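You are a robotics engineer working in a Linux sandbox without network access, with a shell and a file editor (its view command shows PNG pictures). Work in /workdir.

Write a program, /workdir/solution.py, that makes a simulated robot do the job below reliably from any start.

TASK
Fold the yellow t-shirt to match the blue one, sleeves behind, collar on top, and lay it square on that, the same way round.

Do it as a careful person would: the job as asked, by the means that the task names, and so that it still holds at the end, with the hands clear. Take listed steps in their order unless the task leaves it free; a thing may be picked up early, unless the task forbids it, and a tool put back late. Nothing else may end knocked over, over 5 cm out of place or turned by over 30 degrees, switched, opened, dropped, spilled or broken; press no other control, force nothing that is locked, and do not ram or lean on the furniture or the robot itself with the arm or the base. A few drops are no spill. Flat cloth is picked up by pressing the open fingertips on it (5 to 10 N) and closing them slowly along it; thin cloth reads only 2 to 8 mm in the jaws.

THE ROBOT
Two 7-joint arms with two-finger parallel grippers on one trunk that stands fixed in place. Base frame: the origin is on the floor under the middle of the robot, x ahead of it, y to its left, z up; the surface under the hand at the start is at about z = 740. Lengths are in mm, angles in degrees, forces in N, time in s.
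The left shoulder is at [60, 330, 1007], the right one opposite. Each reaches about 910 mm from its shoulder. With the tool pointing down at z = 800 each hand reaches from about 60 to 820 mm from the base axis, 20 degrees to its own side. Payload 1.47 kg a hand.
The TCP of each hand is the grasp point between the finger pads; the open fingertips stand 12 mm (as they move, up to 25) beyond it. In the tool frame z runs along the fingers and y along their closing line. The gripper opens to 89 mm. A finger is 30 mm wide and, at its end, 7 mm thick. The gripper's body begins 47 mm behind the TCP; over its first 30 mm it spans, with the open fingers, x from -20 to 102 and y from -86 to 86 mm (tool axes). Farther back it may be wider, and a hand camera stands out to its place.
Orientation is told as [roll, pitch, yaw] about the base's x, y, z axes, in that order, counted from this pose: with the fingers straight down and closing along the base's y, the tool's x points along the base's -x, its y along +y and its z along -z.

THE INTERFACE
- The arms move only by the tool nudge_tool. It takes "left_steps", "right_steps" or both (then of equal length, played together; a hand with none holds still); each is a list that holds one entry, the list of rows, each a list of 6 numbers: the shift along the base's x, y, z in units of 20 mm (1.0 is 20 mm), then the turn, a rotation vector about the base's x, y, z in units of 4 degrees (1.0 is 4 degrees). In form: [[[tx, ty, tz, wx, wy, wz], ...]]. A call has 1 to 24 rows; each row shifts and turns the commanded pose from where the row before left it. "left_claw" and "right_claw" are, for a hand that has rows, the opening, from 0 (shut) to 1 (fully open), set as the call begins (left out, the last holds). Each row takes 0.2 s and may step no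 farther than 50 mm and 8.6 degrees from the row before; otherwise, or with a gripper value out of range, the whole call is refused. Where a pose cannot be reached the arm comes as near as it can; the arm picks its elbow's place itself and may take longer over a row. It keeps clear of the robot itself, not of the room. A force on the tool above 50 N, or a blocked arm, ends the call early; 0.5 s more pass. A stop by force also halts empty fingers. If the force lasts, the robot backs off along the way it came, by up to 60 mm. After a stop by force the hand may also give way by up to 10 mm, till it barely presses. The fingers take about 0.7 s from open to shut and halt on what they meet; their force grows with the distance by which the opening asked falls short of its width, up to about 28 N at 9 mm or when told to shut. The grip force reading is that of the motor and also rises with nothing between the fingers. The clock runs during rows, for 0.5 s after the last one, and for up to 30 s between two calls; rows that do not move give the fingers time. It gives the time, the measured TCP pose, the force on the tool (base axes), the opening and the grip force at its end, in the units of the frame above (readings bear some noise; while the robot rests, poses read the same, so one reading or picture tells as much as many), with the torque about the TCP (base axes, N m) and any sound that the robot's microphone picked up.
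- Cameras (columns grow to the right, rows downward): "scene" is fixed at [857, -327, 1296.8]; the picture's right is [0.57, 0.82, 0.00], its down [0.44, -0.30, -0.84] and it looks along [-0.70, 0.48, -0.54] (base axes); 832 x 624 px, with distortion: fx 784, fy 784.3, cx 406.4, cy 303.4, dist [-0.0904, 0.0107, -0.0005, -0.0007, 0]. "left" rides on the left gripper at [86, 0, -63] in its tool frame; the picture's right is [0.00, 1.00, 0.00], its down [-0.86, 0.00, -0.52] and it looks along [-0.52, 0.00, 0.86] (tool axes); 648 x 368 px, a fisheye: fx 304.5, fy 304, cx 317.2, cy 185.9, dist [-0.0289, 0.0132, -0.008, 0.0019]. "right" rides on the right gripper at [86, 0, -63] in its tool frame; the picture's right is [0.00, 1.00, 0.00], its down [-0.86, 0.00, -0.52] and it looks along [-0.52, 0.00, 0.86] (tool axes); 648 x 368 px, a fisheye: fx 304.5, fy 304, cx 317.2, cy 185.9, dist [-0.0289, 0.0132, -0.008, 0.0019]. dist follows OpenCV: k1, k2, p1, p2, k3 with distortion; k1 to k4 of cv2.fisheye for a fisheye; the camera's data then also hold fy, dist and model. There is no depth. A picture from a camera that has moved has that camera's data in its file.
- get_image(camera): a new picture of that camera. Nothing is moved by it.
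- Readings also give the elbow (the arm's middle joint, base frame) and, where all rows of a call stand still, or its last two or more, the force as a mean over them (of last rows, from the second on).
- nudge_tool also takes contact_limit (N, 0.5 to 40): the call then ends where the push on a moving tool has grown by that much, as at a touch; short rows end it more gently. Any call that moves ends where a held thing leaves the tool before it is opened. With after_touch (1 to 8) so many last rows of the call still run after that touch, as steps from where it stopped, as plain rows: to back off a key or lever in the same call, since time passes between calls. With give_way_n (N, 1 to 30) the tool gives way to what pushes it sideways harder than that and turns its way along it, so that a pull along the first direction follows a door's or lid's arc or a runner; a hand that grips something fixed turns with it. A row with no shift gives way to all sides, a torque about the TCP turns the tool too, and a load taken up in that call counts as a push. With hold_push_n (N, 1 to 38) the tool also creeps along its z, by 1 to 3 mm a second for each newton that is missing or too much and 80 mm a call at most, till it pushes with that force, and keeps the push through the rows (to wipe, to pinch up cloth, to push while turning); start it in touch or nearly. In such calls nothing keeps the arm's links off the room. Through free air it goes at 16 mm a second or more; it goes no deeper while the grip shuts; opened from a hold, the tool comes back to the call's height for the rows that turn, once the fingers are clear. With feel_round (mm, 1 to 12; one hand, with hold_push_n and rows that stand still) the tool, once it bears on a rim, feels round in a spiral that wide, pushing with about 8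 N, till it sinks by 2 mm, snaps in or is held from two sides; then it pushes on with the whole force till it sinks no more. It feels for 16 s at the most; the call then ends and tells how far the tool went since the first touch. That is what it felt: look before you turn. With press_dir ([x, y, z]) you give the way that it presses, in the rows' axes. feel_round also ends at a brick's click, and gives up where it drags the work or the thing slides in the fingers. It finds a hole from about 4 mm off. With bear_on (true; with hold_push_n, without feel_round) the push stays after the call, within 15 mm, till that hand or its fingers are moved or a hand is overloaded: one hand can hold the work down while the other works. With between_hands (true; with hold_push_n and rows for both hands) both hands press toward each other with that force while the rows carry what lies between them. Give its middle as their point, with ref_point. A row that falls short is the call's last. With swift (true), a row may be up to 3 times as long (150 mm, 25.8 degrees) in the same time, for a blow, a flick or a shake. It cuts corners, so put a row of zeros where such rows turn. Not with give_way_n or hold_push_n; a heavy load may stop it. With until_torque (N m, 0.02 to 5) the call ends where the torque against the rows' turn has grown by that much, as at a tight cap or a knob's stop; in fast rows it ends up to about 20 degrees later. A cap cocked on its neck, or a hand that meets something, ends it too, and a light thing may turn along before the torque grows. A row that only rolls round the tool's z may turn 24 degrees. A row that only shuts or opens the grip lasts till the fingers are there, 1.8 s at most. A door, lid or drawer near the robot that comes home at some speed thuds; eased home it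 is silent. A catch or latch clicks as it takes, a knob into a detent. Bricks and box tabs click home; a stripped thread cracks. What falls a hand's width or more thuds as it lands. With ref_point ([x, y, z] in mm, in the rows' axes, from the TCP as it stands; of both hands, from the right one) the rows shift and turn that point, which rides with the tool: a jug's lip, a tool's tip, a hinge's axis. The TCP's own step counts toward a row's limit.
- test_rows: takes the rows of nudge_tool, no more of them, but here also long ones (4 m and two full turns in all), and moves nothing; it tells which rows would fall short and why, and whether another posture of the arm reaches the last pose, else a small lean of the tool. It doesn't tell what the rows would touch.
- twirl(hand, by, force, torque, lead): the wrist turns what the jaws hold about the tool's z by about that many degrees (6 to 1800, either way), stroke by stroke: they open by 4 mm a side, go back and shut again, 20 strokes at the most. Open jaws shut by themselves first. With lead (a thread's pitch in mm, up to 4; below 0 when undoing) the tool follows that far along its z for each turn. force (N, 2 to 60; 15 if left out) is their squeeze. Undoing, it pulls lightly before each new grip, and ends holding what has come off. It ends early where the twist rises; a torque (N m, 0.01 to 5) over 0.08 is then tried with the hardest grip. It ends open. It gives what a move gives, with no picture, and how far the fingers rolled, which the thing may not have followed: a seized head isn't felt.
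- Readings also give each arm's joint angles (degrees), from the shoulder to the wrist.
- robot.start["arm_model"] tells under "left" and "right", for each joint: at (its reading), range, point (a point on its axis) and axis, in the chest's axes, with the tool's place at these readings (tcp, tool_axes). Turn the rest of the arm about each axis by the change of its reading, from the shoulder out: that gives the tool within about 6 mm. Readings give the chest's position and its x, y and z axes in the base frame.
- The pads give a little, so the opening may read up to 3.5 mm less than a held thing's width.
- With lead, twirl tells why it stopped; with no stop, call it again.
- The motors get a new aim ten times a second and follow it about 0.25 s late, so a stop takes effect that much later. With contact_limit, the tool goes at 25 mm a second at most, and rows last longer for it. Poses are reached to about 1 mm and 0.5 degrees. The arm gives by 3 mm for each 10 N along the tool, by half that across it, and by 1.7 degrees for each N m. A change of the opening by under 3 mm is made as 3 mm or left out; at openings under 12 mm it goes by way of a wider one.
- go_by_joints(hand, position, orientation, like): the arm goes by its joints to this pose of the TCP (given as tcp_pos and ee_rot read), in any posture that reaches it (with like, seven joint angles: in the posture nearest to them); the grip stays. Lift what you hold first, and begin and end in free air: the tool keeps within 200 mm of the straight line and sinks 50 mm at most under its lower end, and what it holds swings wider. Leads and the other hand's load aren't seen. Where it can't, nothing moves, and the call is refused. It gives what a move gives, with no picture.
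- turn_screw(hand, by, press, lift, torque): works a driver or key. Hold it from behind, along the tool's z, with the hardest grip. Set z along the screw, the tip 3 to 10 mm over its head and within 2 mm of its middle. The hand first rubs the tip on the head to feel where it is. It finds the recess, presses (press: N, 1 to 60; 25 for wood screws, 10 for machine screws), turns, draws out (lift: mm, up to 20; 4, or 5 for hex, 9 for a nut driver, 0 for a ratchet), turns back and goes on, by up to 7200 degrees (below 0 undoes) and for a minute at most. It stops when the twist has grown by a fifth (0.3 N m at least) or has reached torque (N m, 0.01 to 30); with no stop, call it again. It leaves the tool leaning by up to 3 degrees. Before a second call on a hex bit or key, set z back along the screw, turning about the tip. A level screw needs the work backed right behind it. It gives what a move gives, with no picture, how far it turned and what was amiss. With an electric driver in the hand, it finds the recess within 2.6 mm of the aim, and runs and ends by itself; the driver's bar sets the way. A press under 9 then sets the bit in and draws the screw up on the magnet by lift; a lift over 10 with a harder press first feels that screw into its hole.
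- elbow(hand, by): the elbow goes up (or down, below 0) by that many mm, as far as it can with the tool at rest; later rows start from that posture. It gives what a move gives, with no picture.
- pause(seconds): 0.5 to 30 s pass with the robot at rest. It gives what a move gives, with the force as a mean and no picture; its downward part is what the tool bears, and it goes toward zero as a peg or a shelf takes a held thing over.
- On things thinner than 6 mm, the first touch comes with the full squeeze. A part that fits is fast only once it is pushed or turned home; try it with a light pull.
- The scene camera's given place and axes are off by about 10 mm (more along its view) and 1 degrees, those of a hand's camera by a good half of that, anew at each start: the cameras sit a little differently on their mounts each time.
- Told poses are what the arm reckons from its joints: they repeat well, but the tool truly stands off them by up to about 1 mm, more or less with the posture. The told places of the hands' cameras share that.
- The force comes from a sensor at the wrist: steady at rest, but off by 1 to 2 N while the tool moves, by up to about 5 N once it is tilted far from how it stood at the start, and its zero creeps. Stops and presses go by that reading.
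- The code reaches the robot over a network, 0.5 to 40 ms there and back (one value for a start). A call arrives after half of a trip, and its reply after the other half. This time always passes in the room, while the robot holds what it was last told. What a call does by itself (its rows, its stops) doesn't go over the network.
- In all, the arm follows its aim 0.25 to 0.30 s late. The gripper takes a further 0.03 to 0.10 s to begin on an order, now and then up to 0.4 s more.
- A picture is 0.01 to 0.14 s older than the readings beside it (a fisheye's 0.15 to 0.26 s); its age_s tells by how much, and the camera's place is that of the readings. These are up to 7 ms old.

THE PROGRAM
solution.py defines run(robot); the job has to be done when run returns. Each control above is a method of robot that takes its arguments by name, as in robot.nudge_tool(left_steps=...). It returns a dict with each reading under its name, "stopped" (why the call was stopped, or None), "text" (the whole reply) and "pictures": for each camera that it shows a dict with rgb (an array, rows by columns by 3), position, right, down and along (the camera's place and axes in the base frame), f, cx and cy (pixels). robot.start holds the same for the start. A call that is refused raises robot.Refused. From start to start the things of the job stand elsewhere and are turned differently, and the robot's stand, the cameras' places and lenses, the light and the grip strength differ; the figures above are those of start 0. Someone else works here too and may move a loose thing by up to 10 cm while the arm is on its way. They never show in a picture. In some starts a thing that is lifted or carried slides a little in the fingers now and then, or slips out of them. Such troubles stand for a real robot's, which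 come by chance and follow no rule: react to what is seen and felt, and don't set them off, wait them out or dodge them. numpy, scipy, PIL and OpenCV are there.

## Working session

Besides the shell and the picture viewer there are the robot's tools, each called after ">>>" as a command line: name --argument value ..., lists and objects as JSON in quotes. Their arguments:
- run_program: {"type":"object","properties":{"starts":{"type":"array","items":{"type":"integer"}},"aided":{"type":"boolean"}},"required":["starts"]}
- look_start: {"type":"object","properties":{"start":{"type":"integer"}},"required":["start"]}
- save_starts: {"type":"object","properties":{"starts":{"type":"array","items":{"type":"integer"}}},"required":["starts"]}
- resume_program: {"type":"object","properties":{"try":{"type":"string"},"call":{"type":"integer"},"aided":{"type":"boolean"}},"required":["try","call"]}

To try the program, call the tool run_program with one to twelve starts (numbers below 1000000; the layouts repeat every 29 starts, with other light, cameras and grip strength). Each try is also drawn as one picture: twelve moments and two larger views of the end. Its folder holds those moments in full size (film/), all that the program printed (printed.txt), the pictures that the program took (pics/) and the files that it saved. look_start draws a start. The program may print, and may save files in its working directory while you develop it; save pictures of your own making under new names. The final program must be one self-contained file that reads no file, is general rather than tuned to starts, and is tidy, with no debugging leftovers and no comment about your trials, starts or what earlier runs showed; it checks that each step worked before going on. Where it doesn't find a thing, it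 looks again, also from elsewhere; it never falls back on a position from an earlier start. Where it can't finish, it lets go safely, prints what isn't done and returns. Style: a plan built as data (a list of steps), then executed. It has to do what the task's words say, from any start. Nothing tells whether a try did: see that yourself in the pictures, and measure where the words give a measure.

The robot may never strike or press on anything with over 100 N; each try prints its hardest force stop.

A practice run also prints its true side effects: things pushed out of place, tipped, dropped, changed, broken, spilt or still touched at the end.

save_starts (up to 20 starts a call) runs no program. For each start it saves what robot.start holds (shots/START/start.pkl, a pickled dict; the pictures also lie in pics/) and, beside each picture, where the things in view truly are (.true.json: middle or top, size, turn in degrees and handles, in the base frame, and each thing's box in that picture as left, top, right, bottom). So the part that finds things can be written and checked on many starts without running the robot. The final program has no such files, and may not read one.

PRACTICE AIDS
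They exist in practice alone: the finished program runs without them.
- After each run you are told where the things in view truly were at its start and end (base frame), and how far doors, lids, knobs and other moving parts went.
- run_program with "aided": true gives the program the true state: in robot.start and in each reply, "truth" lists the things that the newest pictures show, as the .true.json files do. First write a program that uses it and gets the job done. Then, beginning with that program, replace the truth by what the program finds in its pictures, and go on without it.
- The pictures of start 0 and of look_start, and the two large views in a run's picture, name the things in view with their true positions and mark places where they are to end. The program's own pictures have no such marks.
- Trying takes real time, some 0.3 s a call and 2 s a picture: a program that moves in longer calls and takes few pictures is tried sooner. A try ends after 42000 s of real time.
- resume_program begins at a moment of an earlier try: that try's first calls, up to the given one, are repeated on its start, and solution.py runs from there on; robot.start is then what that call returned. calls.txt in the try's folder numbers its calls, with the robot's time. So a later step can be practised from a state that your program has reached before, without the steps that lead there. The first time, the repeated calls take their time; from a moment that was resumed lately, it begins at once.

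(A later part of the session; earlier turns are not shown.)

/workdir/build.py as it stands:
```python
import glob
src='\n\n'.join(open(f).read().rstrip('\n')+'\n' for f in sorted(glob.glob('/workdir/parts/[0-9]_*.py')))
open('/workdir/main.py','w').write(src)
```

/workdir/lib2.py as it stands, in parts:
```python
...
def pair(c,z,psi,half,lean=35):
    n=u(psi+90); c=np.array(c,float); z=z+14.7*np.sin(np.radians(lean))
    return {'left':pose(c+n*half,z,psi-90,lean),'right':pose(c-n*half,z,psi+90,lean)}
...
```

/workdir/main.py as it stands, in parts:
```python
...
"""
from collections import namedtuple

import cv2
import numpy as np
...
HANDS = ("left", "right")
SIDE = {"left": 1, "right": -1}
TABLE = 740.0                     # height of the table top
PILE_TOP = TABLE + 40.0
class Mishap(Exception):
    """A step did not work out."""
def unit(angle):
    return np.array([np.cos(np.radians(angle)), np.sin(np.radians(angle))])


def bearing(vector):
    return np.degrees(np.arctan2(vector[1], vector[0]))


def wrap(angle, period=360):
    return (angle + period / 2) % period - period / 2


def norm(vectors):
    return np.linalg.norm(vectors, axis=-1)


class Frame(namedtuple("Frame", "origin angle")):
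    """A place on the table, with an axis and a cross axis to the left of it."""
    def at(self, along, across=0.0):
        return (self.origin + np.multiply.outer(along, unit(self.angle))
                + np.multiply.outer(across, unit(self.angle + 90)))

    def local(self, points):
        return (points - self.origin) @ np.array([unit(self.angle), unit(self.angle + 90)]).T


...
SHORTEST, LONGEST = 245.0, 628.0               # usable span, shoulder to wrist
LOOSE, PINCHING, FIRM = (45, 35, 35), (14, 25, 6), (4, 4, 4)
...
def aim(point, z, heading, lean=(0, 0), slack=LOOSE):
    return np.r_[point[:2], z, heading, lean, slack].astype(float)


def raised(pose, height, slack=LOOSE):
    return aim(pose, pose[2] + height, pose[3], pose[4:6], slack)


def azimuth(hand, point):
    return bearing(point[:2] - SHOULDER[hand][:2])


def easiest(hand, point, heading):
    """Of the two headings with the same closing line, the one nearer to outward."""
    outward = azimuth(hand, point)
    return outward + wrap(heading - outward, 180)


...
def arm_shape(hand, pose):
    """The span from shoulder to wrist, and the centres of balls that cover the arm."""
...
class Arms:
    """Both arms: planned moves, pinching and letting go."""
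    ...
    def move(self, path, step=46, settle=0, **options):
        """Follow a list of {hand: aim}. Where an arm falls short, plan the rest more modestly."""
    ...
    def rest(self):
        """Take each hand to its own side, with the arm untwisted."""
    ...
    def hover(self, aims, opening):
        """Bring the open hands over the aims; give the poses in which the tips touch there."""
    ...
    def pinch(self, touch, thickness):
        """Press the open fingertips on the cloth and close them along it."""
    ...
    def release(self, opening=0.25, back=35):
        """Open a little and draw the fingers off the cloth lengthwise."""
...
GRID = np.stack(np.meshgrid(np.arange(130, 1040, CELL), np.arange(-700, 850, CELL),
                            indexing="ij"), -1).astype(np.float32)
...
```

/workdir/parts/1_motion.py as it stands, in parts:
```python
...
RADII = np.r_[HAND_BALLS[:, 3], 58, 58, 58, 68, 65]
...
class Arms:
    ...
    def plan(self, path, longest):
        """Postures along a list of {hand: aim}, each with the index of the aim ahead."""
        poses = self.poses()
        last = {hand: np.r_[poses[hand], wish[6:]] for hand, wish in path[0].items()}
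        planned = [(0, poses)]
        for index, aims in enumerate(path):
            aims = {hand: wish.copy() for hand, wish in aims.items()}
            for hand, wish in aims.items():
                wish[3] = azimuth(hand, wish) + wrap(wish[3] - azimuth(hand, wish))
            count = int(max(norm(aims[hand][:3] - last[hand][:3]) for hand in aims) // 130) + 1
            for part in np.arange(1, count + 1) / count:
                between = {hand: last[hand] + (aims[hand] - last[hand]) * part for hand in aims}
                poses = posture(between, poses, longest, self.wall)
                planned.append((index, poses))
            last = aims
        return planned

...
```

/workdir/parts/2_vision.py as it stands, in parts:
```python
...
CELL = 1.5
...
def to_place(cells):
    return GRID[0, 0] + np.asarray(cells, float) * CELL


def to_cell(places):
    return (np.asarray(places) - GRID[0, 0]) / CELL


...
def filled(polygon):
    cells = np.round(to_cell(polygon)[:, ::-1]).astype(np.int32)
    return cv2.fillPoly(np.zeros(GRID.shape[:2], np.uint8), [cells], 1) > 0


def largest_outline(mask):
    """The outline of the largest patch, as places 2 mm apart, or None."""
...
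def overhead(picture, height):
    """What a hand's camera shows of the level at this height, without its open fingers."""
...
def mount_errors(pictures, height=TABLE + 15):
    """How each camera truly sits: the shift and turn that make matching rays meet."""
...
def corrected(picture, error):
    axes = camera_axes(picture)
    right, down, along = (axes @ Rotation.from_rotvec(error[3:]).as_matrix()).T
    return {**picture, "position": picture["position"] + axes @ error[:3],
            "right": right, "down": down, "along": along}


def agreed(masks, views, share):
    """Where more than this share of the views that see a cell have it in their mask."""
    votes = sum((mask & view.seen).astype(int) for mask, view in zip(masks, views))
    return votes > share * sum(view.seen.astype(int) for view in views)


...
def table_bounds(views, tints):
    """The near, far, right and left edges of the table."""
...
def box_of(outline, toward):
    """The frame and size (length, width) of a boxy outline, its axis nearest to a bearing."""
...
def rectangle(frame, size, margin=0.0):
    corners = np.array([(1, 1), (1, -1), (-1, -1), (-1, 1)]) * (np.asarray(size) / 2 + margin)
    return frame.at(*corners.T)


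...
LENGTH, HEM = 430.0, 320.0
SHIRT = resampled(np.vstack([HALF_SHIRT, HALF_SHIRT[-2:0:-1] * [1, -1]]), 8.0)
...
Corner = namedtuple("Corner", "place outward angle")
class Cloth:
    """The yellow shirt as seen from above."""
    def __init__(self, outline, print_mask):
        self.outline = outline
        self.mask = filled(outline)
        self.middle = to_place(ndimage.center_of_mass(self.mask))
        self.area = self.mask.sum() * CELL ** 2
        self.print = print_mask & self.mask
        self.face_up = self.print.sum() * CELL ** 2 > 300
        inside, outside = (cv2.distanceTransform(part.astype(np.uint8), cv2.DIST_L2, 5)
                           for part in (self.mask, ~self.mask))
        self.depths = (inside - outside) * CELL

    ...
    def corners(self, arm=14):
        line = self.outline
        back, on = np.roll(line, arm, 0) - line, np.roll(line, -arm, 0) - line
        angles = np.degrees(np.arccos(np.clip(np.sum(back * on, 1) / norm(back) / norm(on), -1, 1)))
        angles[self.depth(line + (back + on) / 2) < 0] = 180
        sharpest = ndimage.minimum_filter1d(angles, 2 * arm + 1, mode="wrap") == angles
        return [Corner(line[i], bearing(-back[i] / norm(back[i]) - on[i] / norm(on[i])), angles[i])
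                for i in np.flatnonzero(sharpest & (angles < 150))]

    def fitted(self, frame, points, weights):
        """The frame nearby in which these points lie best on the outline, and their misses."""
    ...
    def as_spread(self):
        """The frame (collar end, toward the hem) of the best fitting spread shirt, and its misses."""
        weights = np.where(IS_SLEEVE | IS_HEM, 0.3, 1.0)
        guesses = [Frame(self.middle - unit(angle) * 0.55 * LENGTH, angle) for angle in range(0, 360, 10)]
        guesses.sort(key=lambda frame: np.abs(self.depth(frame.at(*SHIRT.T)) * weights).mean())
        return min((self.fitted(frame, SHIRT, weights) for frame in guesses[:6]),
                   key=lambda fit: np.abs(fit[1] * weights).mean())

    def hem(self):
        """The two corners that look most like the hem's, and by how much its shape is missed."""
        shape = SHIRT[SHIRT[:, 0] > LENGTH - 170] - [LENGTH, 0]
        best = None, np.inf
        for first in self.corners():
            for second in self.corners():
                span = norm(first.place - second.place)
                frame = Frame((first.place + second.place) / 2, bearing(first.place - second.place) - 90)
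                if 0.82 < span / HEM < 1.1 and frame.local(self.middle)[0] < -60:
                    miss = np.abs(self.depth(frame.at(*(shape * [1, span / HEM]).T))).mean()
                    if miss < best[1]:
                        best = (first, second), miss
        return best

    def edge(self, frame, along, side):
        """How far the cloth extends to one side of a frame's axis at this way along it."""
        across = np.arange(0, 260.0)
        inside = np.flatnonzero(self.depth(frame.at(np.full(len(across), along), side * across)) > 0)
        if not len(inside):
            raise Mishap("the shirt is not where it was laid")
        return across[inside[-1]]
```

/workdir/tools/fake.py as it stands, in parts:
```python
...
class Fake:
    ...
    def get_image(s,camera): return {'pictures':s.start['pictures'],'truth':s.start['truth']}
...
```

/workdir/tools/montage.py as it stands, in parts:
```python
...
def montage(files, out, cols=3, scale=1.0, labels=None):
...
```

View /workdir/view/s.jpg

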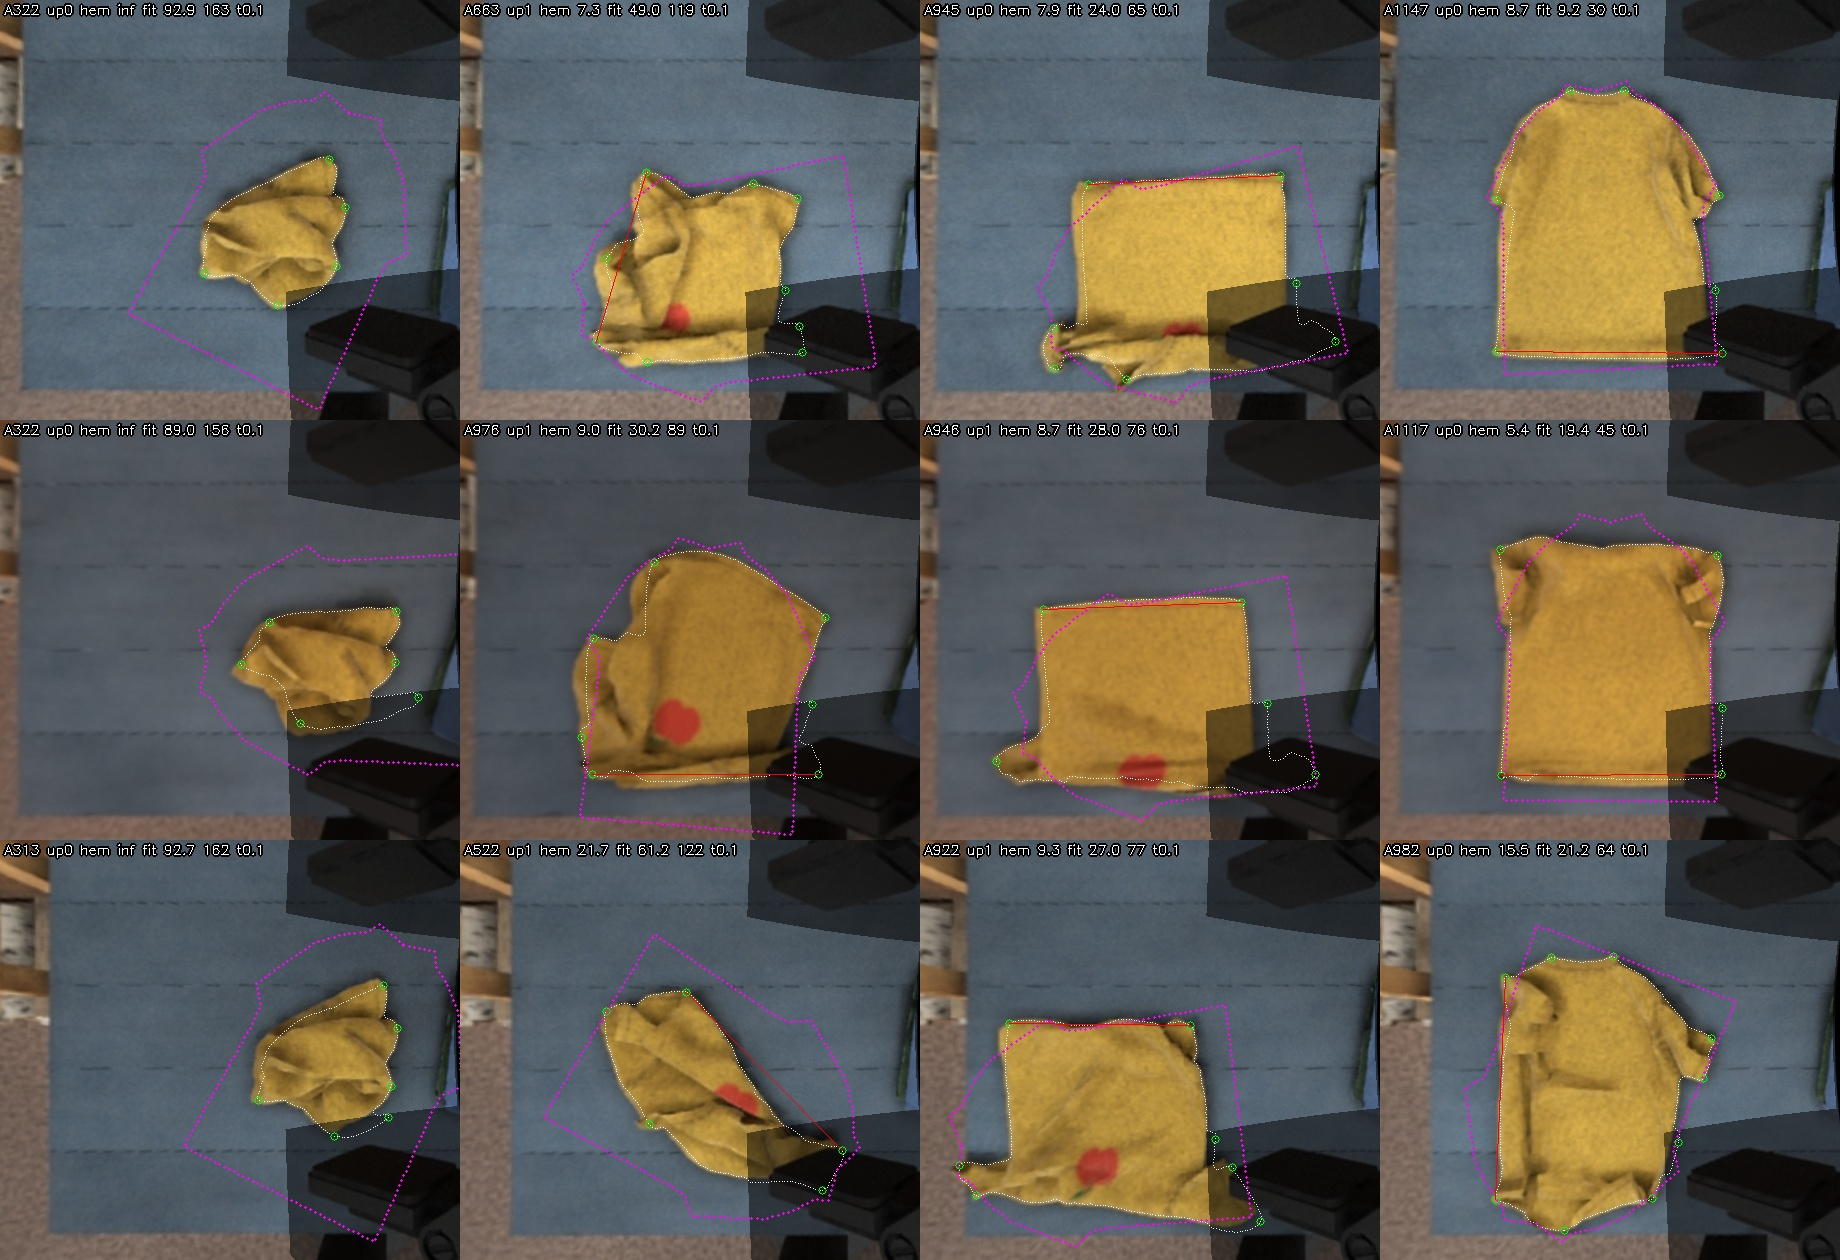

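```bash
cd /workdir && python3 - <<'E'
s=open('parts/2_vision.py').read()
a=s.index('    def hem(self):'); b=s.index('    def edge(self')
s=s[:a]+'''    def hem(self):
        """The frame and the corners (left of its axis first) most like the hem's, and the miss."""
        shape = SHIRT[SHIRT[:, 0] > LENGTH - 160] - [LENGTH, 0]
        found = [(np.inf, None)]
        for first, second in permutations(self.corners(), 2):
            span = norm(first.place - second.place)
            frame = Frame((first.place + second.place) / 2, bearing(first.place - second.place) - 90)
            if 0.84 < span / HEM < 1.08 and frame.local(self.middle)[0] < -60:
                misses = self.fitted(frame, shape * [1, (span + 6) / HEM], 1)[1]
                found.append((np.sqrt(np.mean(misses ** 2)), (first, second)))
        return min(found, key=lambda pair: pair[0])

    def farthest(self, angle):
        """The corner that stands out most toward a bearing."""
        return max(self.corners(), key=lambda corner: corner.place @ unit(angle) - corner.angle / 4)

    def ends(self):
        """The two corners that lie farthest apart."""
        return max(permutations(self.corners(), 2),
                   key=lambda two: norm(two[0].place - two[1].place))

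'''+s[b:]
s=s.replace('''        return [Corner(line[i], bearing(-back[i] / norm(back[i]) - on[i] / norm(on[i])), angles[i])
                for i in np.flatnonzero(sharpest & (angles < 150))]''','''        return [Corner(line[i], bearing(-back[i] - on[i]), angles[i])
                for i in np.flatnonzero(sharpest & (angles < 165))]''')
s=s.replace("self.print.sum() * CELL ** 2 > 300","self.print.sum() * CELL ** 2 > 120")
open('parts/2_vision.py','w').write(s)
s=open('parts/0_head.py').read()
s=s.replace("from collections import namedtuple\n","from collections import namedtuple\nfrom itertools import permutations, product\n")
s=s.replace('''    def local(self, points):''','''    def moved(self, along, across=0.0, turn=0.0):
        return Frame(self.at(along, across), self.angle + turn)

    def local(self, points):''')
open('parts/0_head.py','w').write(s)
E
cat > parts/3_job.py <<'E'
# ----------------------------------------------------------------- the job

# Views for a first look round: x, y, z, heading and pitch of the left and the right hand.
ROUND = [((560, 330, 1080, 0, 25), (560, -230, 1080, 11, 25)),
         ((540, 300, 1170, -90, 50), (540, -200, 1170, 90, 50)),
         ((430, 260, 1000, -45, 55), (430, -200, 1000, 45, 55)),
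         ((620, 250, 1000, -125, 35), (620, -200, 1000, 125, 35)),
         ((520, 200, 1120, 60, 30), (520, -200, 1120, -50, 30))]
INWARD = {"left": -90, "right": 90}


def pitched(point, z, heading, pitch, slack=LOOSE):
    return aim(point, z, heading, unit(heading) * pitch, slack)


def abreast(frame, span, z, headings, pitch=0, trail=0, slack=LOOSE):
    """Aims for both hands, side by side on a frame's cross axis, headings counted from its axis."""
    return {hand: aim(frame.at(0, SIDE[hand] * span / 2), z, frame.angle + headings[hand],
                      unit(frame.angle + headings[hand]) * pitch + unit(frame.angle) * trail, slack)
            for hand in HANDS}


def splayed(angle):
    return {hand: -angle * SIDE[hand] for hand in HANDS}


def between(left, right):
    """The frame midway between two points, with the first on its left, and their distance."""
    return Frame((left[:2] + right[:2]) / 2, wrap(bearing(left - right) - 90)), norm(left - right)


def strain(aims):
    """By how much the arms would have to stretch or fold beyond what they can."""
    spans = np.array([arm_shape(hand, wish)[0] for hand, wish in aims.items()])
    return np.sum(np.maximum(spans - LONGEST + 30, 0) ** 2 + np.maximum(SHORTEST - spans, 0) ** 2 / 3)


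class Job:
    """What is known of the table, and the steps of the job."""

    def __init__(self, robot):
        self.robot = robot
        self.arms = Arms(robot)
        self.errors = {hand: np.zeros(6) for hand in HANDS}
        self.laid = None
        self.flings = 0

    # Looking

    def photograph(self, aims):
        self.arms.move([aims], claw=1, settle=2)
        return [corrected({**self.robot.get_image(camera=hand)["pictures"][hand], "hand": hand},
                          self.errors[hand]) for hand in aims]

    def look_round(self):
        """Learn how the cameras sit, and find the table, the pile and the shirt."""
        self.arms.rest()
        pictures = [picture for views in ROUND for picture in self.photograph(
            {hand: pitched(view, *view[2:]) for hand, view in zip(HANDS, views)})]
        self.arms.rest()
        self.errors = mount_errors(pictures)
        pictures = [corrected(picture, self.errors[picture["hand"]]) for picture in pictures]
        views = [overhead(picture, TABLE) for picture in pictures]
        core = filled(rectangle(Frame(np.array([550, 50]), 0), (300, 600)))
        self.tints = {hand: np.median(np.vstack([np.c_[view.red[view.seen & core], view.green[view.seen & core]]
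                                                 for view in views[first::2]]), axis=0)
                      for first, hand in enumerate(HANDS)}
        self.near, far, right, self.left = table_bounds(views, [self.tints[p["hand"]] for p in pictures])
        self.arms.wall = far
        self.table = filled(np.array([(self.near - 25, right), (far, right), (far, self.left),
                                      (self.near - 25, self.left)]))
        self.cloth = self.cloth_in(pictures, TABLE + 15, 0.5)
        blue = largest_outline(self.mask_of(pictures, PILE_TOP, 0.5, is_blue))
        if blue is None or self.cloth is None:
            raise Mishap("the shirts are not both to be seen")
        self.pile = Frame(blue.mean(0), 0)
        self.find_pile()

    def mask_of(self, pictures, height, share, *tests):
        views = [overhead(picture, height) for picture in pictures]
        masks = [np.any([test(view, self.tints[picture["hand"]]) for test in tests], axis=0)
                 for view, picture in zip(views, pictures)]
        return agreed(masks, views, share) & self.table

    def cloth_in(self, pictures, height, share):
        outline = largest_outline(self.mask_of(pictures, height, share, is_yellow, is_print))
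        return None if outline is None else Cloth(outline, self.mask_of(pictures, height, 0.3, is_print))

    def survey(self, centre):
        """Find the yellow shirt from above; look again where it is not wholly in view."""
        for attempt in range(3):
            frame = Frame(np.clip(centre, [440, -300], [600, 420]), 0)
            self.arms.rest()
            pictures = self.photograph(abreast(frame, 360, 1100 + 40 * attempt, INWARD, 34))
            self.arms.rest()
            cloth = self.cloth_in(pictures, TABLE + 5, 0.9)
            if cloth is None:
                centre = (550, (250, -200)[attempt % 2])
                continue
            self.cloth, centre = cloth, cloth.middle
            if abs(np.clip(centre[1], -300, 420) - frame.origin[1]) < 90:
                return cloth
        raise Mishap("the yellow shirt is not to be seen")

    def look_down(self, place):
        hand = "left" if place[1] > 0 else "right"
        outward = azimuth(hand, place)
        pictures = self.photograph({hand: pitched(place - 85 * unit(outward), 1020, outward, 31)})
        self.arms.rest()
        return pictures

    def find_pile(self):
        """The middle of the blue shirt, with an axis toward its collar, and its size."""
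        for _ in range(3):
            pictures = self.look_down(self.pile.origin)
            outline = largest_outline(self.mask_of(pictures, PILE_TOP - 6, 0, is_blue, is_print))
            if outline is None:
                continue
            before, middle = self.pile.origin, outline.mean(0)
            apple = self.mask_of(pictures, PILE_TOP - 6, 0, is_print) & filled(outline)
            toward = bearing(middle - to_place(ndimage.center_of_mass(apple))) if apple.any() else 0
            self.pile, self.pile_size = box_of(outline, toward)
            if norm(self.pile.origin - before) < 45:
                return
        raise Mishap("the blue shirt is not to be seen")

    # Spreading

    def work_place(self):
        """The frame (collar end, toward the hem) of a free place that both hands reach best."""
        def cost(frame):
            shirt = frame.at(*SHIRT.T)
            gap = norm(np.maximum(np.abs(self.pile.local(shirt)) - self.pile_size / 2, 0)).min()
            faults = np.maximum([35 - gap, self.near + 10 - shirt[:, 0].min(),
                                 shirt[:, 1].max() + 20 - self.left], 0)
            sleeves = {hand: aim(frame.at(125, -135 * SIDE[hand]), TABLE, 0) for hand in HANDS}
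            return (300 * faults @ faults + 4 * frame.angle ** 2 + 0.02 * frame.origin[1] ** 2 + strain(sleeves)
                    + strain(abreast(frame.moved(LENGTH - 15), 145, TABLE, splayed(45), 30))
                    + strain(abreast(frame.moved(-35), 145, TABLE, splayed(135), 30)))

        return min((Frame(np.array([x, y]), angle) for x, y, angle in
                    product(range(280, 400, 15), range(-200, 520, 20), range(-30, 31, 10))), key=cost)

    def height_at(self, place):
        on_pile = np.all(np.abs(self.pile.local(place)) < self.pile_size / 2)
        return PILE_TOP if on_pile else TABLE

    def take(self, points, headings, opening, pitch=0):
        """Pinch the cloth at a point for each hand."""
        aims = {hand: pitched(points[hand], self.height_at(points[hand]), headings[hand], pitch, PINCHING)
                for hand in points}
        return self.arms.pinch(self.arms.hover(aims, opening), 14)

    def hang(self, station, headings, z):
        """Lift what both hands hold, turn it to a frame, and draw it taut; give the hands' span."""
        poses = self.arms.poses()
        frame, span = between(*(poses[hand][:3] for hand in HANDS))
        count = int(abs(station.angle - frame.angle) // 30) + 1
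        path = [{hand: raised(pose, 110) for hand, pose in poses.items()}]
        for part in np.arange(1, count + 1) / count:
            now = Frame(*(old + (new - old) * part for old, new in zip(frame, station)))
            turned = {hand: (poses[hand][3] - frame.angle) * (1 - part) + headings[hand] * part for hand in HANDS}
            path.append(abreast(now, span, 850 + (z - 850) * part, turned))
        self.arms.move(path)
        self.arms.move([abreast(station, span + 260, z, headings)], step=10, contact_limit=3)
        return between(*(self.arms.poses()[hand][:3] for hand in HANDS))[1] - 6

    def fling(self, corners, way):
        """Take two corners, shake the shirt out and lay it down away from the hands."""
        left, right = sorted((corner.place - 22 * unit(corner.outward) for corner in corners),
                             key=lambda point: -point @ unit(80))
        angle = between(left, right)[0].angle
        self.take({"left": left, "right": right}, {hand: angle + INWARD[hand] for hand in HANDS}, 0.45)
        line = Frame(np.array([max(self.near + 60, 330) + 200, self.work.at(200)[1]]), 0)
        span = self.hang(line.moved(way * -120), INWARD, 1220)
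        swing = [(160, 1160), (70, 950), (-150, 800)]
        self.arms.move([abreast(line.moved(way * x), span, z, INWARD, 30) for x, z in swing],
                       step=145, swift=True)
        self.arms.move([abreast(line.moved(way * -200), span, TABLE + 20, INWARD, 15)])
        self.arms.release(0.4)
        self.laid = None

    def take_hem(self, corners, turn, flip):
        """Pinch the hem's corners across their diagonals; give the headings to lay them with."""
        points = {hand: corner.place - 19 * unit(corner.outward) for hand, corner in zip(HANDS, corners)}
        frame = between(*points.values())[0]
        ahead = frame.local(self.cloth.middle)[0] > 0
        first, last = {}, {}
        for hand, heading in splayed(135 if ahead else 45).items():
            twist = (90 if ahead else -90) * SIDE[hand] * (ahead != flip)
            swing = turn - frame.angle + twist
            first[hand] = easiest(hand, points[hand], frame.angle + heading + swing / 2) - swing / 2
            last[hand] = first[hand] - frame.angle + twist
        self.take(points, first, 0.4)
        return last

    def turn_hem(self, corners):
        """Lay the hem down lengthwise, where each hand can take the other's corner."""
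        headings = self.take_hem(corners, 90, True)
        clear = rectangle(self.pile, self.pile_size)[:, 1].max() + 75
        end = Frame(np.array([max(self.near + 45, 330) + 150, max(clear, -40)]), 90)
        span = self.hang(end.moved(230, turn=-50), headings, 1170)
        self.arms.move([abreast(end.moved(along, turn=turn), span, z, headings)
                        for along, turn, z in [(190, -25, 1050), (110, 0, 880), (0, 0, TABLE + 16)]], step=40)
        self.arms.release(0.4)
        self.laid = [end.at(0, side * span / 2) for side in (-1, 1)]

    def lay_by_hem(self, corners):
        """Hang the shirt by its hem and lay it out, the collar first."""
        headings = self.take_hem(corners, self.work.angle, False)
        span = self.hang(self.work.moved(15), headings, TABLE + LENGTH + 25)
        self.arms.move([abreast(self.work.moved(LENGTH - 15), span, TABLE + 14, headings)], step=40)
        self.arms.release(0.4)
        self.laid = None
E
cat > dev.py <<'E'
"""dev wrapper: logs the calls of main.Job"""
import sys, os, time, pickle, traceback
sys.path.insert(0,'/workdir')
import main
from main import *
class Proxy:
    def __init__(s,robot):
        s.r=robot; s.start=robot.start; s.Refused=robot.Refused; s.f=open('log.txt','a'); s.t0=time.time(); s.n=0; s.arms=None
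    def say(s,*a): print(*a,file=s.f,flush=True)
    def __getattr__(s,name):
        def call(**kw):
            r=getattr(s.r,name)(**kw); s.n+=1
            tag='/'.join(f.name for f in traceback.extract_stack()[:-1] if f.filename.endswith('main.py') and f.name not in('send','play','<listcomp>','run','stay'))
            if name=='get_image': s.say(f'#{s.n} pic',tag,sorted(os.listdir('pics'))[-1]); return r
            A=Arms.__new__(Arms); A.reading=r; P=A.poses()
            if name!='go_by_joints' or 'left_grip_width' in r:
              s.say(f"#{s.n} [{time.time()-s.t0:4.0f} {r['clock']:5.1f}] {tag}",*[f"| {' '.join(str(int(round(v))) for v in P[h])} F{r[h+'_ft_force'][2]:.0f} w{r[h+'_grip_width']:.1f} J{','.join(str(int(round(v))) for v in np.array(r[h+'_joint angles'])[[0,1,2,6]])}" for h in HANDS],(r['stopped'] or '')[:60],*[(k+': '+str(v))[:150] for k,v in r.items() if 'reach' in k or 'sound' in k or 'clear' in k])
            return r
        return call
def px(p): return tuple(np.round(to_cell(p)[::-1]).astype(int).tolist())
class Dev(Job):
    def __init__(s,robot):
        s.p=Proxy(robot); s.k=0; super().__init__(s.p); s.say=s.p.say
    def cloth_in(s,pictures,height,share):
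        c=super().cloth_in(pictures,height,share); s.k+=1
        V=[overhead(p,height) for p in pictures]
        w=[cv2.distanceTransform(v.seen.astype('u1'),cv2.DIST_L2,3)[...,None]**3+1e-6 for v in V]
        im=(sum(v.rgb*x for v,x in zip(V,w))/sum(w)).astype('u1')
        pickle.dump(dict(im=im,outline=None if c is None else c.outline,print=None if c is None else np.packbits(c.print),n=s.p.n),open(f'seen{s.k:02d}.pkl','wb'))
        if c is not None:
            f,ms=c.as_spread(); s.say(f'   seen{s.k:02d} area {c.area/100:.0f} up {c.face_up} hem {c.hem()[0]:.1f} fit {np.abs(ms).mean():.1f} {np.round(f.origin)} {wrap(f.angle):.0f}')
        return c
    def pic(s,c): s.robot.get_image(camera=c)
    def save(s,name):
        d={k:v for k,v in s.__dict__.items() if k not in('robot','arms','p','say','k')}; d['wall']=s.arms.wall
        pickle.dump(d,open(name+'.state','wb')); s.say('== saved',name,'after call',s.p.n)
    def load(s,path):
        d=pickle.load(open('/workdir/runs/'+path+'.state','rb')); s.arms.wall=d.pop('wall'); s.__dict__.update(d)
def start_no(): return int(os.getcwd().split('start')[-1])
def variant():
    n=int(open('/tmp/variant').read()); open('/tmp/variant','w').write(str(n+1)); return n
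E
cat > solution.py <<'E'
import sys; sys.path.insert(0,'/workdir')
from dev import *
def run(robot):
    j=Dev(robot); way=1 if start_no() in (0,1,5) else -1
    try:
        j.look_round(); j.work=j.work_place(); j.say('table',j.near,j.arms.wall,j.left,'pile',j.pile,j.pile_size,'work',j.work)
        c=j.survey(j.cloth.middle); j.save('a0')
        j.fling(c.ends(),way); c=j.survey(j.work.at(200)); j.save('a1')
        two=[c.farthest(90-45*way),c.farthest(-90+45*way)]
        j.turn_hem(two); c=j.survey(np.mean(j.laid,0)+[0,120]); j.save('a2')
        two=[min(c.corners(),key=lambda k:norm(k.place-p)+k.angle/4) for p in j.laid]
        j.lay_by_hem(two); c=j.survey(j.work.at(215)); j.save('a3')
    except Mishap as e:
        j.say('MISHAP',e); print('MISHAP',e)
E
python3 build.py; ls shots/0/pics; python3 - <<'E'
import pickle
d=pickle.load(open('/workdir/shots/0/start.pkl','rb')); print(d.keys()); print({k:(v if k!='rgb' else v.shape) for k,v in d['pictures']['left'].items()})
E
```

```text
000_left.json
000_left.png
000_left.true.json
000_right.json
000_right.png
000_right.true.json
000_scene.json
000_scene.png
000_scene.true.json
dict_keys(['stopped', 'text', 'clock', 'left_tcp_pos', 'left_ee_rot', 'left_ft_force', 'left_moment', 'left_grip_width', 'left_grip_force', 'left_joint angles', 'left_elbow', 'right_tcp_pos', 'right_ee_rot', 'right_ft_force', 'right_moment', 'right_grip_width', 'right_grip_force', 'right_joint angles', 'right_elbow', 'chest position', 'chest axes', 'pictures', 'arm_model'])
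{'position': array([ 338.2,  187.4, 1087.8]), 'right': array([-0.0039,  1.    ,  0.0017]), 'down': array([0.8553, 0.0025, 0.5182]), 'along': array([ 0.5182,  0.0035, -0.8553]), 'f': 304.5, 'cx': 317.2, 'cy': 185.9, 'fy': 304.0, 'dist': array([-0.0289,  0.0132, -0.008 ,  0.0019]), 'model': 'fisheye', 'age_s': 0.213, 'rgb': (368, 648, 3)}
```

```bash
cd /workdir && python3 - <<'E'
s=open('parts/3_job.py').read()
s=s.replace("def take_hem(self, corners, turn, flip):","def take_hem(self, corners, turn, ends_ahead):").replace("(ahead != flip)","(ahead != ends_ahead)")
s=s.replace('''        angle = between(left, right)[0].angle
''','''        angle = np.clip(between(left, right)[0].angle, -55, 55)
''')
open('parts/3_job.py','w').write(s)
s=open('parts/1_motion.py').read()
s=s.replace('''                wish[3] = azimuth(hand, wish) + wrap(wish[3] - azimuth(hand, wish))
''','''                usual = 0.85 * azimuth(hand, wish) + 0.15 * last[hand][3]
                wish[3] = usual + wrap(wish[3] - usual)
''')
open('parts/1_motion.py','w').write(s)
E
python3 build.py
cat > tools/fake.py <<'E'
"""kinematic stand-in for the robot: checks row limits and python errors; renders a flat synthetic scene"""
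import pickle, json, numpy as np, os, sys, copy, cv2
from scipy.spatial.transform import Rotation as Rot
sys.path.insert(0,'/workdir'); import main as M
class Fake:
    class Refused(Exception): pass
    def __init__(s,n):
        s.start=pickle.load(open(f'/workdir/shots/{n}/start.pkl','rb')); s.st={k:v for k,v in s.start.items() if k not in('pictures','arm_model')}
        T=[t for f in('right','scene','left') for t in json.load(open(f'/workdir/shots/{n}/pics/000_{f}.true.json'))['things']]
        b=[t for t in T if 'blue' in t['name']][0]; y=[t for t in T if 'yellow' in t['name']][0]
        s.pile=M.Frame(np.array(b['centre'][:2],float),b['yaw']+90); s.yc=y['centre'][1]
        s.cloth=M.Frame(np.array(y['centre'][:2],float),0).at(*np.array([(130,-70),(20,100),(-60,110),(-110,-20),(-30,-90)],float).T); s.apple=None
        rng=np.random.default_rng(0); s.noise=cv2.GaussianBlur(rng.normal(0,1,M.GRID.shape[:2]).astype('f4'),(0,0),2)[...,None]
        s.x0=350 if n in(2,3,4,6,7,15,16) else 285; s.hook=None; s.worst=[]
    def ground(s):
        g=np.zeros(M.GRID.shape[:2]+(3,),'f4'); g[:]=(150,130,120); X,Y=M.GRID[...,0],M.GRID[...,1]
        g[(X>s.x0)&(X<s.x0+650)&(abs(Y-s.yc+150)<490)]=(90,112,135)
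        g[M.filled(M.rectangle(s.pile,(219,177)))]=(60,90,160); g[M.filled(M.rectangle(s.pile.moved(-40),(50,50)))]=(190,40,40)
        g[M.filled(s.cloth)]=(200,160,50)
        if s.apple is not None: g[M.filled(M.rectangle(s.apple,(50,50)))]=(190,40,40)
        return np.clip(g*(1+s.noise*.35),0,255).astype('u1')
    def get_image(s,camera):
        p=dict(s.start['pictures'][camera]); R=Rot.from_euler('xyz',s.st[camera+'_ee_rot'],degrees=True).as_matrix()@np.diag([-1.,1,-1])
        p['position']=np.array(s.st[camera+'_tcp_pos'])+R@[86,0,-63]; p['right']=R@[0,1,0]; p['down']=R@[-.856,0,-.517]; p['along']=R@[-.517,0,.856]; p['dist']=np.zeros(4)
        u,v=np.meshgrid((np.arange(648)-p['cx'])/p['f'],(np.arange(368)-p['cy'])/p['fy']); t=np.hypot(u,v)+1e-9
        d=(np.sin(t)*u/t)[...,None]*p['right']+(np.sin(t)*v/t)[...,None]*p['down']+np.cos(t)[...,None]*p['along']
        k=(745-p['position'][2])/np.minimum(d[...,2],-1e-3); c=M.to_cell(p['position'][:2]+k[...,None]*d[...,:2]).astype('f4')
        p['rgb']=cv2.remap(s.ground(),c[...,1],c[...,0],cv2.INTER_LINEAR); return {'pictures':{camera:p}}
    def nudge_tool(s,**kw):
        s.st=dict(s.st); L=set(); s.st['stopped']=None
        for h in('left','right'):
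            if h+'_steps' in kw:
                rows=np.array(kw[h+'_steps'][0],float); L.add(len(rows)); k=3 if kw.get('swift') else 1
                assert 1<=len(rows)<=24 and np.linalg.norm(rows[:,:3],axis=1).max()*20<=50*k and np.linalg.norm(rows[:,3:],axis=1).max()*4<=8.6*k
                if 'contact_limit' in kw: rows=rows[:2]; s.st['stopped']='touch'
                p=np.array(s.st[h+'_tcp_pos']); R=Rot.from_euler('xyz',s.st[h+'_ee_rot'],degrees=True)
                for r in rows: p=p+r[:3]*20; R=Rot.from_rotvec(r[3:]*4,degrees=True)*R
                if 'hold_push_n' in kw and h+'_claw' not in kw: p[2]-=10
                s.st[h+'_ft_force']=[0,0,7*('hold_push_n' in kw)]
                s.st[h+'_tcp_pos']=p.tolist(); s.st[h+'_ee_rot']=R.as_euler('xyz',degrees=True).tolist()
                if h+'_claw' in kw: s.st[h+'_grip_width']=max(3,89*kw[h+'_claw'])
        assert len(L)==1; s.st['clock']+=0.2*L.pop()+0.6
        A=M.Arms.__new__(M.Arms); A.reading=s.st; P=A.poses(); sh={h:M.arm_shape(h,P[h]) for h in P}
        gap=(M.norm(sh['left'][1][:,None]-sh['right'][1])-M.RADII[:,None]-M.RADII).min()
        s.st.pop('clear',0)
        if gap<8 or any(not 235<v[0]<640 for v in sh.values()): s.st['clear']=f"BAD gap {gap:.0f} spans {[round(v[0]) for v in sh.values()]}"
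        if s.hook: s.hook(s)
        return s.st
    def go_by_joints(s,hand,position,orientation,like=None):
        s.st=dict(s.st); s.st['stopped']=None; s.st.pop('clear',0); s.st[hand+'_tcp_pos']=list(position); s.st[hand+'_ee_rot']=list(orientation); s.st[hand+'_joint angles']=list(like); s.st['clock']+=3; return s.st
    def pause(s,seconds): s.st['clock']+=seconds; return s.st
def enter(n):
    d=f'/tmp/fake/x_start{n}'; os.makedirs(d+'/pics',exist_ok=True); os.chdir(d); open('pics/a','w'); open('log.txt','w')
if __name__=='__main__':
    import solution
    for n in sys.argv[1:]:
        enter(n); solution.run(Fake(int(n))); t=open('log.txt').read(); print(n,t.count('\n'),'lines; BAD',t.count('BAD'))
E
cat > /tmp/t1.py <<'E'
import sys; sys.path[:0]=['/workdir','/workdir/tools']
from fake import *; from dev import *
for n in map(int,sys.argv[1:]):
    enter(n); r=Fake(n); j=Dev(r); t=time.time()
    j.look_round(); j.work=j.work_place(); print(n,'table',round(j.near),'pile',np.round(j.pile.origin),round(j.pile.angle),'work',j.work,round(time.time()-t))
    c=j.survey(j.cloth.middle); way=1 if n%2 else -1
    j.fling(c.ends(),way)
    r.cloth=Frame(np.array([550-way*215.,j.work.at(200)[1]]),90-90*way).at(*SHIRT.T); c=j.survey(j.work.at(200))
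    two=[c.farthest(90-45*way),c.farthest(-90+45*way)]
    j.turn_hem(two); r.cloth=Frame(np.mean(j.laid,0)+[0,415],-90).at(*SHIRT.T); c=j.survey(np.mean(j.laid,0)+[0,120])
    two=[min(c.corners(),key=lambda k:norm(k.place-p)+k.angle/4) for p in j.laid]
    j.lay_by_hem(two); print(round(time.time()-t),[l for l in open('log.txt') if 'BAD' in l])
E
python3 /tmp/t1.py 1 0 4 2; grep -v -e 'rest' -e ' pic ' /tmp/fake/x_start1/log.txt | sed 's/ J[-0-9,]*//g' | cut -c1-170
```

```text
1 table 283 pile [ 505. -229.] -27 work Frame(origin=array([340,  80]), angle=0) 10
12 []
0 table 283 pile [ 548. -239.] -26 work Frame(origin=array([295,  80]), angle=0) 10
11 []
4 table 349 pile [566.  19.] -28 work Frame(origin=array([370,  60]), angle=-10) 8
10 []
2 table 349 pile [ 580. -103.] 0 work Frame(origin=array([ 370, -100]), angle=0) 8
9 []
#1 [   0   0.5] __init__/__init__ | 425 242 980 -180 0 0 F0 w88.8 | 429 -173 1052 180 0 0 F0 w88.8 
#4 [   0   9.3] look_round/photograph/move | 560 330 1080 1 25 0 F0 w89.0 | 560 -230 1080 10 24 5 F0 w89.0 
#7 [   0  12.5] look_round/photograph/move | 540 300 1170 -82 1 -47 F0 w89.0 | 540 -200 1170 83 1 48 F0 w89.0 
#10 [   0  14.7] look_round/photograph/move | 430 260 1000 -47 28 -40 F0 w89.0 | 430 -200 1000 48 25 38 F0 w89.0 
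#13 [   0  17.7] look_round/photograph/move | 620 250 1000 -122 -19 -29 F0 w89.0 | 620 -200 1000 122 -19 29 F0 w89.0 
#16 [   0  23.1] look_round/photograph/move | 520 200 1120 52 14 24 F0 w89.0 | 520 -200 1120 -42 18 -22 F0 w89.0 
#17 [   0  23.9] look_round/photograph/move | 520 200 1120 52 14 24 F0 w89.0 | 520 -200 1120 -42 18 -22 F0 w89.0 
   seen01 area 281 up False hem inf fit 99.0 [693. -12.] 159
#22 [   9  32.7] look_round/find_pile/look_down/photograph/move | 520 560 1000 27 0 0 F0 w89.0 | 432 -245 1020 12 30 7 F0 w89.0 
#28 [  10  48.9] survey/photograph/move | 488 252 1100 -87 0 -34 F0 w89.0 | 488 -108 1100 87 0 34 F0 w89.0 
   seen02 area 298 up False hem inf fit 96.0 [684. -34.] 154
#33 [  11  59.7] fling/take/hover/move | 445 157 863 -44 8 -8 F0 w40.1 | 594 13 863 136 -8 8 F0 w40.1 
#34 [  11  60.9] fling/take/pinch/move | 445 157 757 -44 8 -8 F0 w40.1 | 594 13 757 136 -8 8 F0 w40.1 
#35 [  11  62.1] fling/take/pinch | 445 157 747 -44 8 -8 F7 w40.1 | 594 13 747 136 -8 8 F7 w40.1 
#36 [  11  63.1] fling/take/pinch | 445 157 747 -44 8 -8 F7 w3.0 | 594 13 747 136 -8 8 F7 w3.0 
#37 [  11  66.7] fling/hang/move | 423 184 1220 -80 -4 -7 F0 w3.0 | 423 -24 1220 100 4 7 F0 w3.0 
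#38 [  11  70.1] fling/hang/move | 423 202 1220 -82 -4 -6 F0 w3.0 | 423 -42 1220 98 4 6 F0 w3.0 touch
#39 [  11  72.3] fling/move | 393 199 800 -90 0 -30 F0 w3.0 | 393 -39 800 90 0 30 F0 w3.0 
#40 [  11  73.3] fling/move | 343 199 760 -91 -7 -15 F0 w3.0 | 343 -39 760 90 0 16 F0 w3.0 
#41 [  11  74.1] fling/release | 343 199 760 -91 -7 -15 F0 w35.6 | 343 -39 760 90 0 16 F0 w35.6 
#42 [  11  75.9] fling/release/move | 347 209 904 -91 -7 -15 F0 w35.6 | 343 -49 904 90 0 16 F0 w35.6 
#45 [  11  86.1] survey/photograph/move | 540 260 1100 -87 0 -34 F0 w89.0 | 540 -100 1100 87 0 34 F0 w89.0 
   seen03 area 1219 up False hem 1.5 fit 1.3 [334.  80.] -0
#50 [  11  95.9] turn_hem/take_hem/take/hover/move | 748 225 860 -45 1 -1 F0 w35.6 | 750 -62 863 -114 6 12 F0 w35.6 
#51 [  11  97.1] turn_hem/take_hem/take/pinch/move | 748 225 754 -45 0 0 F0 w35.6 | 750 -62 757 -114 5 10 F0 w35.6 
#52 [  11  98.3] turn_hem/take_hem/take/pinch | 748 225 744 -45 0 0 F7 w35.6 | 750 -62 747 -114 5 10 F7 w35.6 
#53 [  11  99.3] turn_hem/take_hem/take/pinch | 748 225 744 -45 0 0 F7 w3.0 | 750 -62 747 -114 5 10 F7 w3.0 
#54 [  12 103.7] turn_hem/hang/move | 388 306 1170 -94 0 0 F0 w3.0 | 572 87 1170 -8 16 13 F0 w3.0 
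#55 [  12 107.1] turn_hem/hang/move | 376 321 1170 -94 0 0 F0 w3.0 | 584 72 1170 -7 17 13 F0 w3.0 touch
#56 [  12 110.9] turn_hem/move | 321 -34 756 -45 0 0 F0 w3.0 | 639 -34 756 45 0 0 F0 w3.0 
#57 [  12 111.7] turn_hem/release | 321 -34 756 -45 0 0 F0 w35.6 | 639 -34 756 45 0 0 F0 w35.6 
#58 [  12 113.3] turn_hem/release/move | 321 -34 901 -45 0 0 F0 w35.6 | 639 -34 901 45 0 0 F0 w35.6 
#61 [  12 123.5] survey/photograph/move | 480 266 1100 -87 0 -34 F0 w89.0 | 480 -94 1100 87 0 34 F0 w89.0 
   seen04 area 1220 up False hem 0.9 fit 1.5 [480. 382.] -90
#66 [  12 134.3] lay_by_hem/take_hem/take/hover/move | 624 -34 860 -135 0 0 F0 w35.6 | 337 -34 860 -45 0 0 F0 w35.6 
#67 [  12 135.5] lay_by_hem/take_hem/take/pinch/move | 624 -34 754 -135 0 0 F0 w35.6 | 337 -34 754 -45 0 0 F0 w35.6 
#68 [  12 136.7] lay_by_hem/take_hem/take/pinch | 624 -34 744 -135 0 0 F7 w35.6 | 337 -34 744 -45 0 0 F7 w35.6 
#69 [  12 137.7] lay_by_hem/take_hem/take/pinch | 624 -34 744 -135 0 0 F7 w3.0 | 337 -34 744 -45 0 0 F7 w3.0 
#70 [  12 141.7] lay_by_hem/hang/move | 355 224 1195 -47 0 0 F0 w3.0 | 355 -64 1195 43 0 0 F0 w3.0 
#71 [  12 145.1] lay_by_hem/hang/move | 355 242 1195 -47 0 0 F0 w3.0 | 355 -82 1195 43 0 0 F0 w3.0 touch
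#72 [  12 148.7] lay_by_hem/move | 755 239 754 -45 0 0 F0 w3.0 | 755 -79 754 45 7 3 F0 w3.0 
#73 [  12 149.5] lay_by_hem/release | 755 239 754 -45 0 0 F0 w35.6 | 755 -79 754 45 7 3 F0 w35.6 
#74 [  12 151.1] lay_by_hem/release/move | 755 239 899 -45 4 0 F0 w35.6 | 751 -81 899 45 10 3 F0 w35.6 
```

```bash
cd /workdir && python3 - <<'E'
s=open('parts/3_job.py').read()
s=s.replace('''            shirt = frame.at(*SHIRT.T)
''','''            shirt = frame.at(*np.vstack([SHIRT, SHIRT * [1, 0]]).T)
''')
open('parts/3_job.py','w').write(s)
E
python3 build.py; python3 /tmp/t1.py 4 2 17 18 6
cat > tools/seen.py <<'E'
import sys,glob,pickle; sys.path[:0]=['/workdir','/workdir/tools']
from main import *; from montage import montage
# seen.py OUT cols scale dir[:first[:last]]...
def px(p): return tuple(np.round(to_cell(p)[::-1]).astype(int).tolist())
def draw(f,half=300,marks=True):
    d=pickle.load(open(f,'rb')); im=np.pad(d['im'],((250,250),(250,250),(0,0))); o=d['outline']; lab=''
    c=np.array([550,100.])
    if o is not None:
        c=(o.min(0)+o.max(0))/2; C=Cloth(o,np.unpackbits(d['print'])[:GRID[...,0].size].reshape(GRID.shape[:2])>0)
        hm,h=C.hem(); lab=f' A{C.area/100:.0f} up{int(C.face_up)} hem{hm:.1f} fit{np.abs(C.as_spread()[1]).mean():.1f} @{c[0]:.0f},{c[1]:.0f}'
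        if marks:
            for q in o[::4]: cv2.circle(im,px(q+375),0,(255,255,255))
            for k in C.corners():
                if k.angle<140: cv2.circle(im,px(k.place+375),3,(0,255,0),1)
            if h: [cv2.circle(im,px(k.place+375),6,(255,0,0),1) for k in h]
    j,i=px(c+375); n=int(half/CELL)
    return im[i-n:i+n,j-n:j+n][::-1,::-1,::-1].copy(),f.split('/')[-2].replace('start','s')+' '+f[-6:-4]+lab
if __name__=='__main__':
    ims=[];L=[];cols=int(sys.argv[2])
    for a in sys.argv[4:]:
        a=a.split(':'); fs=sorted(glob.glob(a[0]+'/seen*.pkl'))[int(a[1]) if len(a)>1 else 0:int(a[2]) if len(a)>2 else None]
        for f in fs: im,l=draw(f,280); ims.append(im); L.append(l)
    montage(ims,sys.argv[1],cols,float(sys.argv[3]),L)
E
sed -i 's/way=1 if start_no() in (0,1,5) else -1/way=1 if start_no() in (0,1,6) else -1/' solution.py
```

```text
4 table 349 pile [566.  19.] -28 work Frame(origin=array([ 385, -200]), angle=-30) 10
13 ['#41 [  11  76.7] fling/move | 809 -175 760 -72 48 -33 F0 w3.0 J-27,15,0,0 | 809 -425 760 88 14 12 F0 w3.0 J-27,15,0,0  clear: BAD gap 112 spans [655, 628]\n', '#42 [  11  77.5] fling/release | 809 -175 760 -72 48 -33 F0 w35.6 J-27,15,0,0 | 809 -425 760 88 14 12 F0 w35.6 J-27,15,0,0  clear: BAD gap 112 spans [655, 628]\n', '#75 [  13 159.1] lay_by_hem/move | 824 -269 754 75 46 -34 F0 w3.0 J-27,15,0,0 | 664 -546 754 15 0 0 F0 w3.0 J-27,15,0,0  clear: BAD gap 193 spans [722, 566]\n', '#76 [  13 159.9] lay_by_hem/release | 824 -269 754 75 46 -34 F0 w35.6 J-27,15,0,0 | 664 -546 754 15 0 0 F0 w35.6 J-27,15,0,0  clear: BAD gap 193 spans [722, 566]\n', '#77 [  13 161.7] lay_by_hem/release/move | 801 -252 883 75 78 -60 F0 w35.6 J-27,15,0,0 | 664 -546 899 15 0 0 F0 w35.6 J-27,15,0,0  clear: BAD gap 240 spans [668, 589]\n']
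2 table 349 pile [ 580. -103.] 0 work Frame(origin=array([370, 160]), angle=10) 11
12 []
17 table 284 pile [458.  22.] 17 work Frame(origin=array([ 325, -200]), angle=-20) 10
12 []
18 table 283 pile [ 614. -327.] -26 work Frame(origin=array([295,   0]), angle=0) 10
12 []
6 table 349 pile [ 634. -193.] 28 work Frame(origin=array([370, 120]), angle=0) 10
12 []
```

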